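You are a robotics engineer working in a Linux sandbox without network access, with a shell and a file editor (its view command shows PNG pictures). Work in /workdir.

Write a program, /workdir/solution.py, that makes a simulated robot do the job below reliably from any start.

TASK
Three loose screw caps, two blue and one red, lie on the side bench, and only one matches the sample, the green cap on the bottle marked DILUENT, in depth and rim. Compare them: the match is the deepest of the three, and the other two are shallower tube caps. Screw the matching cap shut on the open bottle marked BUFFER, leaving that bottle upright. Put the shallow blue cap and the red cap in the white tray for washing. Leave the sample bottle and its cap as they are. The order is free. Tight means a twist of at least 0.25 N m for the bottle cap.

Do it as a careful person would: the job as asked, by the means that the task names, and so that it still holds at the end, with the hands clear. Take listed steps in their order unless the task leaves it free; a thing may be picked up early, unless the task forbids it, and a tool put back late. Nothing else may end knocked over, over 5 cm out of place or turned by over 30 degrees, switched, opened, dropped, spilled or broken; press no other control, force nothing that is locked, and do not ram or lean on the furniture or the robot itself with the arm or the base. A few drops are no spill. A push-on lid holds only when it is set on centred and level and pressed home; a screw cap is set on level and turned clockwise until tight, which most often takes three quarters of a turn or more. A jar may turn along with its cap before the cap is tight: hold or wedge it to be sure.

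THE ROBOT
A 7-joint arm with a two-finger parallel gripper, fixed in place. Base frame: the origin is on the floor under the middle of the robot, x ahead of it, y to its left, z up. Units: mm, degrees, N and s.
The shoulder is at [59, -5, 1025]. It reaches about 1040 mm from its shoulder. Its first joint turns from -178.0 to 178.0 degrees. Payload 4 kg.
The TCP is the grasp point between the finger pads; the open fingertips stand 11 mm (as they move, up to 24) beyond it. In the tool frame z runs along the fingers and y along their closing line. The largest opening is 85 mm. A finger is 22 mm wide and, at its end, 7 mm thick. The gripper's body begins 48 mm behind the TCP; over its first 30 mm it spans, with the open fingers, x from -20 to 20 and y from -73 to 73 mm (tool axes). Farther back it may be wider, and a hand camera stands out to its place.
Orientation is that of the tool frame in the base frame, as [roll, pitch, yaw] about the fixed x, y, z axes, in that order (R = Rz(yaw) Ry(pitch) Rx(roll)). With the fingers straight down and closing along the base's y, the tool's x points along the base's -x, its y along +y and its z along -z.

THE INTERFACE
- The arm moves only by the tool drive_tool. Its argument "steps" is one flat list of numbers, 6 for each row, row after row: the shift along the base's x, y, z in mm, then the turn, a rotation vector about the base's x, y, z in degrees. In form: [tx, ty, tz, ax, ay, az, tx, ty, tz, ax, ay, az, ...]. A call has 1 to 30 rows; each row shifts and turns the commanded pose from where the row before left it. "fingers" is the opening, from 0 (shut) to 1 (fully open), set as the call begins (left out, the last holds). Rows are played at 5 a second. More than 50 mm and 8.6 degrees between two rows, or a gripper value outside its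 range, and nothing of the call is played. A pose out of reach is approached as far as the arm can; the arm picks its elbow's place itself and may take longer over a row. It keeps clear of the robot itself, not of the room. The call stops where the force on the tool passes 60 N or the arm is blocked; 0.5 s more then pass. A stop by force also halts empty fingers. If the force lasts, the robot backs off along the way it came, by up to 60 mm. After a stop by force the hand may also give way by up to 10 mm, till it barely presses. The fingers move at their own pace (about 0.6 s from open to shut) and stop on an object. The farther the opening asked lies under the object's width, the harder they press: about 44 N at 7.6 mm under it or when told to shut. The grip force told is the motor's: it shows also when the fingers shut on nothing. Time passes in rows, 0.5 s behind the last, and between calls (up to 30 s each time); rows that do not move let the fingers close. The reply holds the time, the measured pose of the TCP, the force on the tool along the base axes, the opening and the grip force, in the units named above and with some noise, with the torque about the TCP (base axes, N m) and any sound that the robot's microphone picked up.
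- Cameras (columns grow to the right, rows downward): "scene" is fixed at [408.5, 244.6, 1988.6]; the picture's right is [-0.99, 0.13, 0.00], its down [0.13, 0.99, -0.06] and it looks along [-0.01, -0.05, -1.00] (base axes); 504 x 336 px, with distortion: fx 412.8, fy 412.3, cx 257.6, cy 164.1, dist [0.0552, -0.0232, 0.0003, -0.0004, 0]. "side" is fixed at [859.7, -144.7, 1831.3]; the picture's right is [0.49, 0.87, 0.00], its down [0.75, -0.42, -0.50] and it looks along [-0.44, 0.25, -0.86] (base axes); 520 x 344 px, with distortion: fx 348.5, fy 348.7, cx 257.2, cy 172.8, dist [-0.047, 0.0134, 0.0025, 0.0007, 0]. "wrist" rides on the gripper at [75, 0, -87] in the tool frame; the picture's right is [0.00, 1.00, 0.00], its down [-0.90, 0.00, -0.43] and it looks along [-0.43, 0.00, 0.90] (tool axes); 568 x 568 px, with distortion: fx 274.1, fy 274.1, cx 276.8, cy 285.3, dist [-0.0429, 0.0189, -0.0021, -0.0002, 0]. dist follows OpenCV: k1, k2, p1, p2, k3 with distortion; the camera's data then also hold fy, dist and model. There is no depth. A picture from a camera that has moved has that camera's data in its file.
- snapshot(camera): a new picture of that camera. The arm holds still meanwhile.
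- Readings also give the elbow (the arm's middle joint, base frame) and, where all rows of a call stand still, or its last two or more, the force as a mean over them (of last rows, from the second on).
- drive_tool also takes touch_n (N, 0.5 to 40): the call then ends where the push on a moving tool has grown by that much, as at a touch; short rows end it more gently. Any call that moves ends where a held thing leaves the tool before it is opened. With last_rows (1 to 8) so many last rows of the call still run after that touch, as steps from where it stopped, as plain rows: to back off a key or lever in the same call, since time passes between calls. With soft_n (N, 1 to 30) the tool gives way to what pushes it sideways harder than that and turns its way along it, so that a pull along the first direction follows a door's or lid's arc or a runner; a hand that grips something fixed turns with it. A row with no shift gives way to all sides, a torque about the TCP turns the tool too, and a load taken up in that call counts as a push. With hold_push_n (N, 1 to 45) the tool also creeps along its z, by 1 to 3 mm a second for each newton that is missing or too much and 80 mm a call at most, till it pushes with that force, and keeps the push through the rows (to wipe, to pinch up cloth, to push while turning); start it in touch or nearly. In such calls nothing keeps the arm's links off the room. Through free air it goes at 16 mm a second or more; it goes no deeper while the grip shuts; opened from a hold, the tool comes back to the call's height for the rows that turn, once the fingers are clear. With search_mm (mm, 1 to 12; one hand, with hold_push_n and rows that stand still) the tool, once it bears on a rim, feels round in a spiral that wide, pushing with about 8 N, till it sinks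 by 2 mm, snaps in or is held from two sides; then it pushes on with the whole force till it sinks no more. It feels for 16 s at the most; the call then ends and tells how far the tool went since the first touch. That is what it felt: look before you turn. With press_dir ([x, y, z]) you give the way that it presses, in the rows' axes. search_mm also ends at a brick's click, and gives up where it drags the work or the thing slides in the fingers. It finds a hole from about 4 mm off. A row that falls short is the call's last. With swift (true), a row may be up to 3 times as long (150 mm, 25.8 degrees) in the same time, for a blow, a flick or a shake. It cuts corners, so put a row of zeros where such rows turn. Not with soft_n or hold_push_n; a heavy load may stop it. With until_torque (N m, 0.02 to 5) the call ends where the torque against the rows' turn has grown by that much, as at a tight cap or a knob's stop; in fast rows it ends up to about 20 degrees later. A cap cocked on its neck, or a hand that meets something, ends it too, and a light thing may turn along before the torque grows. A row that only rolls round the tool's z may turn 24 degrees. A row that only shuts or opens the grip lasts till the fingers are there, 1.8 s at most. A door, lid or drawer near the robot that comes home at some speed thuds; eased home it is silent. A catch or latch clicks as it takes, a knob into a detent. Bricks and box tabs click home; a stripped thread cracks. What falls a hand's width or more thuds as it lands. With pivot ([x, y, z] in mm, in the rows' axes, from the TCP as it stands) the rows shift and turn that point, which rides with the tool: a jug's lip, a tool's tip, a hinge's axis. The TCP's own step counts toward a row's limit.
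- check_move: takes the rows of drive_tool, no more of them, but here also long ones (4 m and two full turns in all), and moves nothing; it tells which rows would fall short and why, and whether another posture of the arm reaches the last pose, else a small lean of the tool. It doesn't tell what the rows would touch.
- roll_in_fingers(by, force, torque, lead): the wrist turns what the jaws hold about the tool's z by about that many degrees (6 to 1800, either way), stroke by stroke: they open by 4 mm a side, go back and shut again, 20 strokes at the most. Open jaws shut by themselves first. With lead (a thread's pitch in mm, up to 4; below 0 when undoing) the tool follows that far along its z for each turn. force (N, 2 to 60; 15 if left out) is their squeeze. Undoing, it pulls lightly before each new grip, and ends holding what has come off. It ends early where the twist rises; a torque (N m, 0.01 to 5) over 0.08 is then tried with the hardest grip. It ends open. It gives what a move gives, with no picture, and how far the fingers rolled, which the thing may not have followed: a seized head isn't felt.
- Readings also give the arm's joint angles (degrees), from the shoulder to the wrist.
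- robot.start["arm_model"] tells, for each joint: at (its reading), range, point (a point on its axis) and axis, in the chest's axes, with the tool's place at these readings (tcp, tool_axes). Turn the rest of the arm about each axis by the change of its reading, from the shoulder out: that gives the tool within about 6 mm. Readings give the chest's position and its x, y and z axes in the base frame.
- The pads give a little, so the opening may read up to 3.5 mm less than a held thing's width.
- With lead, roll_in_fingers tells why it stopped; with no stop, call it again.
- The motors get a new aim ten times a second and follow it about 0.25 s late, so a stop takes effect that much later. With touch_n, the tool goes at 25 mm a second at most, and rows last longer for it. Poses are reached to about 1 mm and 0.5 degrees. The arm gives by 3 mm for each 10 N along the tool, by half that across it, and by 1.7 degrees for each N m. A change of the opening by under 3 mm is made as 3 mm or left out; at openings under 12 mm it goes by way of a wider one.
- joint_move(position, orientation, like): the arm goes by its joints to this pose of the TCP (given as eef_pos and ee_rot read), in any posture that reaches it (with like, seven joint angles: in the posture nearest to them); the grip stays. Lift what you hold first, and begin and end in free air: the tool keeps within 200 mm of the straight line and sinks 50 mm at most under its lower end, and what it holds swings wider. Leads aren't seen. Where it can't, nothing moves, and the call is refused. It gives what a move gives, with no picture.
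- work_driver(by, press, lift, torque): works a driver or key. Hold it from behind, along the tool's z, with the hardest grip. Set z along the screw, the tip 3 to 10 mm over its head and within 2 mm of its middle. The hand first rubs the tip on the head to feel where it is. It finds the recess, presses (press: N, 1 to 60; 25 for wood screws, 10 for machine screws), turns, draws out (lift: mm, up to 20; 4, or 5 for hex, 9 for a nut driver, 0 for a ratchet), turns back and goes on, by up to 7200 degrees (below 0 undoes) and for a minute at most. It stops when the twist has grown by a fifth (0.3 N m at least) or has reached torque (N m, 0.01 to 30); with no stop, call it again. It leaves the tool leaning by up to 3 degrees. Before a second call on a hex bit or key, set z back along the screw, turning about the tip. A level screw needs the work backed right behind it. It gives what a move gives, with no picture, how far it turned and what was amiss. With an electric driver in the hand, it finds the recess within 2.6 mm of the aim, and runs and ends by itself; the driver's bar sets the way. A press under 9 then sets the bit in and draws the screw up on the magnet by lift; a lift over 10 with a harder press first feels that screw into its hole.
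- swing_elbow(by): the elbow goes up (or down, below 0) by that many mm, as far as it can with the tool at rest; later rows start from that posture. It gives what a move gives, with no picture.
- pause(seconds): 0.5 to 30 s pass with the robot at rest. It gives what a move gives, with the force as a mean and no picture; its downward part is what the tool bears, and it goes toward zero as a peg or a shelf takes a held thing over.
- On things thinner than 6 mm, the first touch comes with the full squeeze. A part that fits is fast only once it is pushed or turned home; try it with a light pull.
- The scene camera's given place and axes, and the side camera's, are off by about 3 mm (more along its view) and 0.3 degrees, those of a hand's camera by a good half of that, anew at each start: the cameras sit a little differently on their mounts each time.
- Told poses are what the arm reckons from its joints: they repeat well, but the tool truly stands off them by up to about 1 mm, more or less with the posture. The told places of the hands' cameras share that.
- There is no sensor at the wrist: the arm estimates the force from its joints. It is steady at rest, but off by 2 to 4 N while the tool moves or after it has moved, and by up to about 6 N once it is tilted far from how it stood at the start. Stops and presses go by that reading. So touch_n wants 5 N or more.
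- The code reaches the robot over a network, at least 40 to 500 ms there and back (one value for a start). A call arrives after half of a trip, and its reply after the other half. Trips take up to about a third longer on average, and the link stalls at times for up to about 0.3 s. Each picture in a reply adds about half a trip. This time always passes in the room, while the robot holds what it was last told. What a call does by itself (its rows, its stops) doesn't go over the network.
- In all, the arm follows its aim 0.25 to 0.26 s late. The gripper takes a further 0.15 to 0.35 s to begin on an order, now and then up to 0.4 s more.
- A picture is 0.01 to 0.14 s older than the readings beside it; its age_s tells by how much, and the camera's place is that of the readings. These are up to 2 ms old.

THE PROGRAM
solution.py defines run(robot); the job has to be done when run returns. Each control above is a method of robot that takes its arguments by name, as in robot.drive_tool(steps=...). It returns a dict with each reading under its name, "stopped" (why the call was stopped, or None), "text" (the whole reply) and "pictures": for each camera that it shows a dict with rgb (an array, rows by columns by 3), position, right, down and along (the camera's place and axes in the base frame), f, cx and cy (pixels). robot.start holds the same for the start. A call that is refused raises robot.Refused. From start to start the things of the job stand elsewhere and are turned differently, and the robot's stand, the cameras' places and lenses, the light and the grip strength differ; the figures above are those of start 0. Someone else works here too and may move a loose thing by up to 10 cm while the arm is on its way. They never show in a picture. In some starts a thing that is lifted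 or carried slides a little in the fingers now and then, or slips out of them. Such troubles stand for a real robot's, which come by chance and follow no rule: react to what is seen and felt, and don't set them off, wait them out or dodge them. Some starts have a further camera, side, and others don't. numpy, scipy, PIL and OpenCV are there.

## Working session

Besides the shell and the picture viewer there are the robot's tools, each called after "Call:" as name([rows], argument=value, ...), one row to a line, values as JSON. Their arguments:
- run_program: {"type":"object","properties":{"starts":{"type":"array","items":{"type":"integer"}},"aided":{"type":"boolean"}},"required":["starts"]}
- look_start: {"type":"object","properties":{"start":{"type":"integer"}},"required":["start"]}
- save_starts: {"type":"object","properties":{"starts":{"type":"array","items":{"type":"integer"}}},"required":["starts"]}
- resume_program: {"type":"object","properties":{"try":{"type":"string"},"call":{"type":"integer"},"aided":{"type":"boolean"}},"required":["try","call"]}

Start 0 reads:
time_s: 0.0
eef_pos: [362.0, -100.1, 1171.7]
ee_rot: [180.0, -0.1, -179.9]
ft_force: [0.0, 0.0, 0.0]
moment: [0.0, 0.0, 0.0]
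grip_width: 85.3
gripper_force: 0.0
joint angles: [-11.1, 0.7, 7.6, 82.8, -0.1, 96.6, -161.1]
elbow: [65.0, -5.9, 1446.0]
chest position: [0.0, -0.0, 1024.6]
chest axes: [[1.0, 0.0002, 0.0], [-0.0002, 1.0, 0.0], [0.0, 0.0, 1.0]]
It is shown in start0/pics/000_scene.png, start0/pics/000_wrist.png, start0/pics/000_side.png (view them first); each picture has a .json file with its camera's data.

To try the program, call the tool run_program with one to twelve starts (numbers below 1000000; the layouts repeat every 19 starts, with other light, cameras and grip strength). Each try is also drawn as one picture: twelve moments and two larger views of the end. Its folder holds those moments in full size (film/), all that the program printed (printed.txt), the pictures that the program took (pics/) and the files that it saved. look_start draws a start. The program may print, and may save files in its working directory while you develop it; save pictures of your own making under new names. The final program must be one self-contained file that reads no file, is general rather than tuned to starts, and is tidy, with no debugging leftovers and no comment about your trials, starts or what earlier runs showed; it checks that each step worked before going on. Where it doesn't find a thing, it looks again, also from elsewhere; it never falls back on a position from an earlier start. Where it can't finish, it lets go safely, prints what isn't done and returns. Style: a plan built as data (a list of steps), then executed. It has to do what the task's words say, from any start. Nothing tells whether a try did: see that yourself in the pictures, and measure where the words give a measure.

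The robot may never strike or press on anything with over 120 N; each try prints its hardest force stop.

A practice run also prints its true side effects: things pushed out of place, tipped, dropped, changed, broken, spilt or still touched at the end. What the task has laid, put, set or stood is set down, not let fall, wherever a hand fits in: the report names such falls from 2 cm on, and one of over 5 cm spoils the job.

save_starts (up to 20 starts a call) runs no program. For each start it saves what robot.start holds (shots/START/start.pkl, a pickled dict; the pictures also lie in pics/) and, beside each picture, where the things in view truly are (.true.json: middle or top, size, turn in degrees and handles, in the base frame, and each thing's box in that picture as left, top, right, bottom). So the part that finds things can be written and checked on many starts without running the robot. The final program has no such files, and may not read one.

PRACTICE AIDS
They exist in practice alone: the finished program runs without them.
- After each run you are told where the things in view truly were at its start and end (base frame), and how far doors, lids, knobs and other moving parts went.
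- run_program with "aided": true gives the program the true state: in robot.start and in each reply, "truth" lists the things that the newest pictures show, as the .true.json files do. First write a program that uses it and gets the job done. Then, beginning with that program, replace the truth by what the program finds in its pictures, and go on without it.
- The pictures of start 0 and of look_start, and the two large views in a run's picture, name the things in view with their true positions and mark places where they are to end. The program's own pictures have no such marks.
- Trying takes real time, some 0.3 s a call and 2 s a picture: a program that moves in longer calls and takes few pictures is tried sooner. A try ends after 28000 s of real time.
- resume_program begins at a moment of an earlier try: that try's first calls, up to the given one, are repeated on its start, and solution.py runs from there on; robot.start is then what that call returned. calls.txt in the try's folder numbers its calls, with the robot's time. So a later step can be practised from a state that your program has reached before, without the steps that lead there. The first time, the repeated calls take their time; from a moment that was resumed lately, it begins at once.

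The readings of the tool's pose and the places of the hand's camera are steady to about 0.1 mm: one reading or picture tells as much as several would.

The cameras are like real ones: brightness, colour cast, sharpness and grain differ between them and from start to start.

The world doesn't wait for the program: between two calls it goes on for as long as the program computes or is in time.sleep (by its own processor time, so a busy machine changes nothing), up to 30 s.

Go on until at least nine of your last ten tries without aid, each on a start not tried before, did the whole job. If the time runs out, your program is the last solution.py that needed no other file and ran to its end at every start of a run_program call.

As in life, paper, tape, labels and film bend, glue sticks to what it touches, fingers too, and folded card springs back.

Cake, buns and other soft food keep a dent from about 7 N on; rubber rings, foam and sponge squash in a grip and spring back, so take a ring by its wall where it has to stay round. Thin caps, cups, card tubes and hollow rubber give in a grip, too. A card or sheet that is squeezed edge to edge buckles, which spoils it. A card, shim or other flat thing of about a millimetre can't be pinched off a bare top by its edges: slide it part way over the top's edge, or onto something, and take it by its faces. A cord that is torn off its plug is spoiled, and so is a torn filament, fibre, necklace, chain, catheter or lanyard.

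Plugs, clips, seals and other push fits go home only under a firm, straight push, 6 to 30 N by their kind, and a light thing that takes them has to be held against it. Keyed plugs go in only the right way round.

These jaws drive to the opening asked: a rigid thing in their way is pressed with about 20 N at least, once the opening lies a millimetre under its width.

```bash
cd /workdir; ls -laR . | head -50; cat start0/pics/*.json; nproc; python3 -V; pip list 2>/dev/null
```

```text
.:
total 16
drwxr-xr-x  4 agent agent 4096 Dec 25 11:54 .
drwxr-xr-x 22 root  root  4096 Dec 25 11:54 ..
drwxr-xr-x  2 agent agent 4096 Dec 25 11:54 pics
drwxr-xr-x  3 agent agent 4096 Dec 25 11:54 start0

./pics:
total 8
drwxr-xr-x 2 agent agent 4096 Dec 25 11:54 .
drwxr-xr-x 4 agent agent 4096 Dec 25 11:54 ..

./start0:
total 12
drwxr-xr-x 3 agent agent 4096 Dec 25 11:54 .
drwxr-xr-x 4 agent agent 4096 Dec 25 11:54 ..
drwxr-xr-x 2 agent agent 4096 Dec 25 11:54 pics

./start0/pics:
total 960
drwxr-xr-x 2 agent agent   4096 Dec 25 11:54 .
drwxr-xr-x 3 agent agent   4096 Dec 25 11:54 ..
-rw-r--r-- 1 agent agent    274 Jan  1  1970 000_scene.json
-rw-r--r-- 1 agent agent 250358 Jan  1  1970 000_scene.png
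-rw-r--r-- 1 agent agent    272 Jan  1  1970 000_side.json
-rw-r--r-- 1 agent agent 254888 Jan  1  1970 000_side.png
-rw-r--r-- 1 agent agent    272 Jan  1  1970 000_wrist.json
-rw-r--r-- 1 agent agent 448293 Jan  1  1970 000_wrist.png
{"position": [408.5, 244.6, 1988.6], "right": [-0.991, 0.1342, 0.0], "down": [0.1339, 0.9894, -0.0552], "along": [-0.0074, -0.0547, -0.9985], "f": 412.8, "cx": 257.6, "cy": 164.1, "fy": 412.3, "dist": [0.0552, -0.0232, 0.0003, -0.0004, 0], "model": "radial", "age_s": 0.071}{"position": [859.7, -144.7, 1831.3], "right": [0.4913, 0.871, 0.0], "down": [0.7526, -0.4245, -0.5034], "along": [-0.4384, 0.2473, -0.8641], "f": 348.5, "cx": 257.2, "cy": 172.8, "fy": 348.7, "dist": [-0.047, 0.0134, 0.0025, 0.0007, 0], "model": "radial", "age_s": 0.077}{"position": [288.0, -100.8, 1260.0], "right": [-0.0032, 1.0, 0.0011], "down": [0.9038, 0.0024, 0.428], "along": [0.428, 0.0023, -0.9038], "f": 274.1, "cx": 276.8, "cy": 285.3, "fy": 274.1, "dist": [-0.0429, 0.0189, -0.0021, -0.0002, 0], "model": "radial", "age_s": 0.019}2
Python 3.13.15
```

View /workdir/start0/pics/000_scene.png

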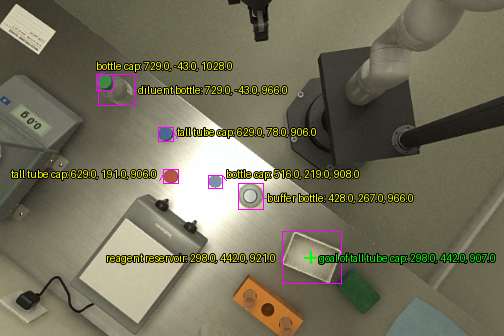

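View /workdir/start0/pics/000_wrist.png

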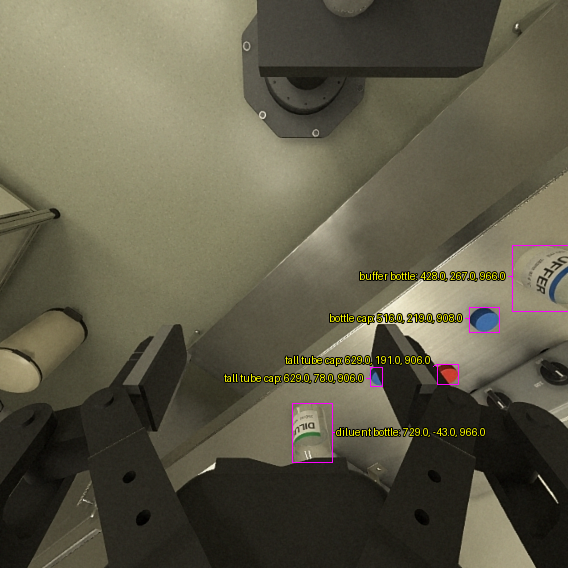

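View /workdir/start0/pics/000_side.png

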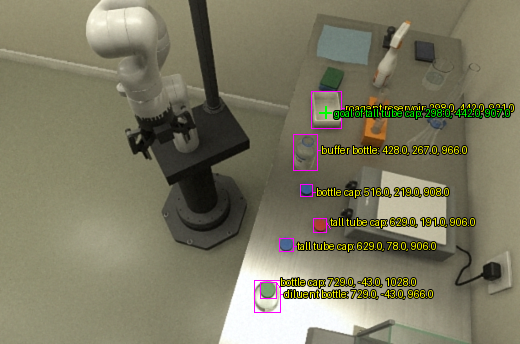

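Call:
save_starts(starts=[0,1,2,3,4,5,6,7,8,9,10,11,12,13,14,15,16,17,18,19])

```text
shots/0: start.pkl, pics/000_scene.true.json, pics/000_wrist.true.json, pics/000_side.true.json
shots/1: start.pkl, pics/000_scene.true.json, pics/000_wrist.true.json, pics/000_side.true.json
shots/2: start.pkl, pics/000_scene.true.json, pics/000_wrist.true.json, pics/000_side.true.json
shots/3: start.pkl, pics/000_scene.true.json, pics/000_wrist.true.json, pics/000_side.true.json
shots/4: start.pkl, pics/000_scene.true.json, pics/000_wrist.true.json, pics/000_side.true.json
shots/5: start.pkl, pics/000_scene.true.json, pics/000_wrist.true.json, pics/000_side.true.json
shots/6: start.pkl, pics/000_scene.true.json, pics/000_wrist.true.json, pics/000_side.true.json
shots/7: start.pkl, pics/000_scene.true.json, pics/000_wrist.true.json, pics/000_side.true.json
shots/8: start.pkl, pics/000_scene.true.json, pics/000_wrist.true.json, pics/000_side.true.json
shots/9: start.pkl, pics/000_scene.true.json, pics/000_wrist.true.json, pics/000_side.true.json
shots/10: start.pkl, pics/000_scene.true.json, pics/000_wrist.true.json, pics/000_side.true.json
shots/11: start.pkl, pics/000_scene.true.json, pics/000_wrist.true.json, pics/000_side.true.json
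shots/12: start.pkl, pics/000_scene.true.json, pics/000_wrist.true.json, pics/000_side.true.json
shots/13: start.pkl, pics/000_scene.true.json, pics/000_wrist.true.json, pics/000_side.true.json
shots/14: start.pkl, pics/000_scene.true.json, pics/000_wrist.true.json, pics/000_side.true.json
shots/15: start.pkl, pics/000_scene.true.json, pics/000_wrist.true.json, pics/000_side.true.json
shots/16: start.pkl, pics/000_scene.true.json, pics/000_wrist.true.json, pics/000_side.true.json
shots/17: start.pkl, pics/000_scene.true.json, pics/000_wrist.true.json, pics/000_side.true.json
shots/18: start.pkl, pics/000_scene.true.json, pics/000_wrist.true.json, pics/000_side.true.json
shots/19: start.pkl, pics/000_scene.true.json, pics/000_wrist.true.json, pics/000_side.true.json
```

```bash
cd /workdir; ls shots/0 shots/0/pics; cat shots/0/pics/000_scene.true.json; echo; python3 -c "
import pickle,numpy as np
s=pickle.load(open('shots/0/start.pkl','rb'))
for k,v in s.items():
    if k=='pictures':
        for c,p in v.items(): print(c,{a:(b if a!='rgb' else b.shape) for a,b in p.items()})
    else: print(k,v)
import cv2,scipy; print(cv2.__version__,scipy.__version__,np.__version__)
"
```

```text
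shots/0:
pics
start.pkl

shots/0/pics:
000_scene.json
000_scene.png
000_scene.true.json
000_side.json
000_side.png
000_side.true.json
000_wrist.json
000_wrist.png
000_wrist.true.json
{"time_s": 0.0, "things": [{"name": "buffer bottle", "centre": [428.0, 267.0, 966.0], "size": [62.0, 62.0, 133.0], "yaw": -29.0, "tilt": 0, "foot_top_z": [900.0, 1033.0], "box": [238, 183, 263, 209]}, {"name": "tall tube cap", "centre": [629.0, 78.0, 906.0], "size": [36.0, 36.0, 12.0], "yaw": -135.0, "tilt": 0, "foot_top_z": [900.0, 912.0], "box": [158, 127, 173, 141]}, {"name": "reagent reservoir", "centre": [298.0, 442.0, 921.0], "size": [128.0, 86.0, 42.0], "yaw": -30.0, "tilt": 0, "foot_top_z": [900.0, 942.0], "box": [282, 231, 341, 283]}, {"name": "tall tube cap", "centre": [629.0, 191.0, 906.0], "size": [36.0, 36.0, 12.0], "yaw": -135.0, "tilt": 0, "foot_top_z": [900.0, 912.0], "box": [163, 169, 178, 183]}, {"name": "diluent bottle", "centre": [729.0, -43.0, 966.0], "size": [62.0, 62.0, 133.0], "yaw": -31.0, "tilt": 0, "foot_top_z": [900.0, 1033.0], "box": [98, 74, 134, 105]}, {"name": "bottle cap", "centre": [729.0, -43.0, 1028.0], "size": [35.0, 35.0, 16.0], "yaw": -31.0, "tilt": 0, "foot_top_z": [1020.0, 1036.0], "box": [96, 74, 113, 90]}, {"name": "bottle cap", "centre": [516.0, 219.0, 908.0], "size": [35.0, 35.0, 16.0], "yaw": -135.0, "tilt": 0, "foot_top_z": [900.0, 916.0], "box": [208, 175, 222, 188]}]}
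stopped None
text time_s: 0.0
eef_pos: [362.0, -100.1, 1171.7]
ee_rot: [180.0, -0.1, -179.9]
ft_force: [0.0, 0.0, 0.0]
moment: [0.0, 0.0, 0.0]
grip_width: 85.3
gripper_force: 0.0
joint angles: [-11.1, 0.7, 7.6, 82.8, -0.1, 96.6, -161.1]
elbow: [65.0, -5.9, 1446.0]
chest position: [0.0, -0.0, 1024.6]
chest axes: [[1.0, 0.0002, 0.0], [-0.0002, 1.0, 0.0], [0.0, 0.0, 1.0]]
time_s 0.0
eef_pos [362.0, -100.1, 1171.7]
ee_rot [180.0, -0.1, -179.9]
ft_force [0.0, 0.0, 0.0]
moment [0.0, 0.0, 0.0]
grip_width 85.3
gripper_force 0.0
joint angles [-11.1, 0.7, 7.6, 82.8, -0.1, 96.6, -161.1]
elbow [65.0, -5.9, 1446.0]
chest position [0.0, -0.0, 1024.6]
chest axes [[1.0, 0.0002, 0.0], [-0.0002, 1.0, 0.0], [0.0, 0.0, 1.0]]
scene {'position': array([ 408.5,  244.6, 1988.6]), 'right': array([-0.991 ,  0.1342,  0.    ]), 'down': array([ 0.1339,  0.9894, -0.0552]), 'along': array([-0.0074, -0.0547, -0.9985]), 'f': 412.8, 'cx': 257.6, 'cy': 164.1, 'fy': 412.3, 'dist': array([ 0.0552, -0.0232,  0.0003, -0.0004,  0.    ]), 'model': 'radial', 'age_s': 0.071, 'rgb': (336, 504, 3)}
wrist {'position': array([ 288. , -100.8, 1260. ]), 'right': array([-0.0032,  1.    ,  0.0011]), 'down': array([0.9038, 0.0024, 0.428 ]), 'along': array([ 0.428 ,  0.0023, -0.9038]), 'f': 274.1, 'cx': 276.8, 'cy': 285.3, 'fy': 274.1, 'dist': array([-0.0429,  0.0189, -0.0021, -0.0002,  0.    ]), 'model': 'radial', 'age_s': 0.019, 'rgb': (568, 568, 3)}
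side {'position': array([ 859.7, -144.7, 1831.3]), 'right': array([0.4913, 0.871 , 0.    ]), 'down': array([ 0.7526, -0.4245, -0.5034]), 'along': array([-0.4384,  0.2473, -0.8641]), 'f': 348.5, 'cx': 257.2, 'cy': 172.8, 'fy': 348.7, 'dist': array([-0.047 ,  0.0134,  0.0025,  0.0007,  0.    ]), 'model': 'radial', 'age_s': 0.077, 'rgb': (344, 520, 3)}
arm_model {'at': [-11.15, 0.72, 7.62, 82.8, -0.09, 96.64, -161.1], 'range': [[-175.0, 175.0], [-126.0, 126.0], [-175.0, 175.0], [2.0, 145.0], [-175.0, 175.0], [-117.0, 117.0], [-175.0, 175.0]], 'point': [[60.0, 0.0, -128.4], [59.0, -5.3, 0.0], [60.3, -12.0, 210.4], [64.9, -6.5, 420.7], [263.1, -67.1, 444.3], [362.8, -100.7, 456.3], [362.4, -100.5, 288.8]], 'axis': [[0.0, 0.0, 1.0], [0.1933, 0.9811, 0.0], [-0.0123, 0.0024, -0.9999], [0.3217, 0.9468, -0.0017], [-0.9408, 0.3195, -0.1131], [0.3216, 0.9469, -0.0002], [0.0025, -0.0007, 1.0]], 'slides': [False, False, False, False, False, False, False], 'tcp': [362.1, -100.4, 146.8], 'tool_axes': [[-1.0, -0.0024, 0.0025], [-0.0024, 1.0, 0.0007], [-0.0025, 0.0007, -1.0]]}
4.12.0 1.16.1 2.3.5
```

```bash
cd /workdir; cat > summ.py <<'E'
import pickle,json,glob,sys,numpy as np
for i in map(int,sys.argv[1:]):
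    s=pickle.load(open(f'shots/{i}/start.pkl','rb'))
    print('==',i,s['eef_pos'],s['ee_rot'],s['joint angles'],s['chest position'],[ (c,s[c]['rgb'].shape[:2],round(s[c]['f'])) for c in ('scene','side','wrist') if c in s], s['scene']['position'])
    seen={}
    for f in glob.glob(f'shots/{i}/pics/*.true.json'):
        for t in json.load(open(f))['things']:
            seen.setdefault((t['name'],tuple(t['centre'])),[t,[]])[1].append(f.split('_')[-1][:2])
    for k in sorted(seen):
        t=seen[k][0]; print('  ',t['name'][:12],[int(x) for x in t['centre']],[int(x) for x in t['size']],t['yaw'],t['tilt'],''.join(seen[k][1]))
E
python3 summ.py $(seq 0 19)
```

```text
Traceback (most recent call last):
  File "/workdir/summ.py", line 4, in <module>
    print('==',i,s['eef_pos'],s['ee_rot'],s['joint angles'],s['chest position'],[ (c,s[c]['rgb'].shape[:2],round(s[c]['f'])) for c in ('scene','side','wrist') if c in s], s['scene']['position'])
                                                                                                                                                                           ~^^^^^^^^^
KeyError: 'scene'
```

```bash
cd /workdir; cat > mont.py <<'E'
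import pickle,sys,numpy as np,cv2
cam=sys.argv[1]; out=sys.argv[2]; ims=[]
for i in map(int,sys.argv[3:]):
    s=pickle.load(open(f'shots/{i}/start.pkl','rb'))
    if cam not in s: continue
    im=cv2.resize(s[cam]['rgb'],(504,336 if cam!='wrist' else 504))[:,:,::-1].copy()
    cv2.putText(im,str(i),(5,20),0,0.7,(0,255,255),2); ims.append(im)
while len(ims)%3: ims.append(np.zeros_like(ims[0]))
cv2.imwrite(out,np.vstack([np.hstack(ims[j:j+3]) for j in range(0,len(ims),3)]))
E
mkdir -p v; python3 mont.py scene v/m1.png $(seq 0 8); python3 mont.py scene v/m2.png $(seq 9 19)
```

```text
Traceback (most recent call last):
  File "/workdir/mont.py", line 9, in <module>
    cv2.imwrite(out,np.vstack([np.hstack(ims[j:j+3]) for j in range(0,len(ims),3)]))
                    ~~~~~~~~~^^^^^^^^^^^^^^^^^^^^^^^^^^^^^^^^^^^^^^^^^^^^^^^^^^^^^^
ValueError: need at least one array to concatenate
Traceback (most recent call last):
  File "/workdir/mont.py", line 9, in <module>
    cv2.imwrite(out,np.vstack([np.hstack(ims[j:j+3]) for j in range(0,len(ims),3)]))
                    ~~~~~~~~~^^^^^^^^^^^^^^^^^^^^^^^^^^^^^^^^^^^^^^^^^^^^^^^^^^^^^^
ValueError: need at least one array to concatenate
```

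View /workdir/v/m1.png

```text
The path /workdir/v/m1.png does not exist. Please provide a valid path.
```

View /workdir/v/m2.png

```text
The path /workdir/v/m2.png does not exist. Please provide a valid path.
```

```bash
cd /workdir; sed -i "s/s\[c\]/s['pictures'][c]/g; s/if c in s\]/if c in s['pictures']]/; s/s\['scene'\]/s['pictures']['scene']/" summ.py; sed -i "s/,'rb'))/,'rb'))['pictures']/" mont.py; python3 summ.py $(seq 0 19);python3 mont.py scene v/m1.png $(seq 0 8); python3 mont.py scene v/m2.png $(seq 9 19)
```

```text
== 0 [362.0, -100.1, 1171.7] [180.0, -0.1, -179.9] [-11.1, 0.7, 7.6, 82.8, -0.1, 96.6, -161.1] [0.0, -0.0, 1024.6] [('scene', (336, 504), 413), ('side', (344, 520), 348), ('wrist', (568, 568), 274)] [ 408.5  244.6 1988.6]
   bottle cap [516, 219, 908] [35, 35, 16] -135.0 0 wrsisc
   bottle cap [729, -43, 1028] [35, 35, 16] -31.0 0 wrsisc
   buffer bottl [428, 267, 966] [62, 62, 133] -29.0 0 wrsisc
   diluent bott [729, -43, 966] [62, 62, 133] -31.0 0 wrsisc
   reagent rese [298, 442, 921] [128, 86, 42] -30.0 0 wrsisc
   tall tube ca [629, 78, 906] [36, 36, 12] -135.0 0 wrsisc
   tall tube ca [629, 191, 906] [36, 36, 12] -135.0 0 wrsisc
== 1 [344.7, 150.6, 1208.0] [-180.0, 0.0, -180.0] [27.1, 2.2, -0.5, 74.5, 0.0, 103.3, 152.4] [-0.1, 0.0, 1024.8] [('scene', (336, 504), 394), ('side', (344, 520), 443), ('wrist', (568, 568), 274)] [ 398.8  179.1 1945.5]
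   bottle cap [445, 290, 908] [35, 35, 16] -135.0 0 wrsisc
   bottle cap [665, 119, 1028] [35, 35, 16] 33.0 0 wrsisc
   buffer bottl [385, 332, 966] [62, 62, 133] 111.0 0 wrsisc
   diluent bott [665, 119, 966] [62, 62, 133] 33.0 0 wrsisc
   reagent rese [275, 507, 921] [128, 86, 42] 62.0 0 wrsiscTraceback (most recent call last):
  File "/workdir/summ.py", line 10, in <module>
    t=seen[k][0]; print('  ',t['name'][:12],[int(x) for x in t['centre']],[int(x) for x in t['size']],t['yaw'],t['tilt'],''.join(seen[k][1]))
                                                                                           ~^^^^^^^^
KeyError: 'size'
```

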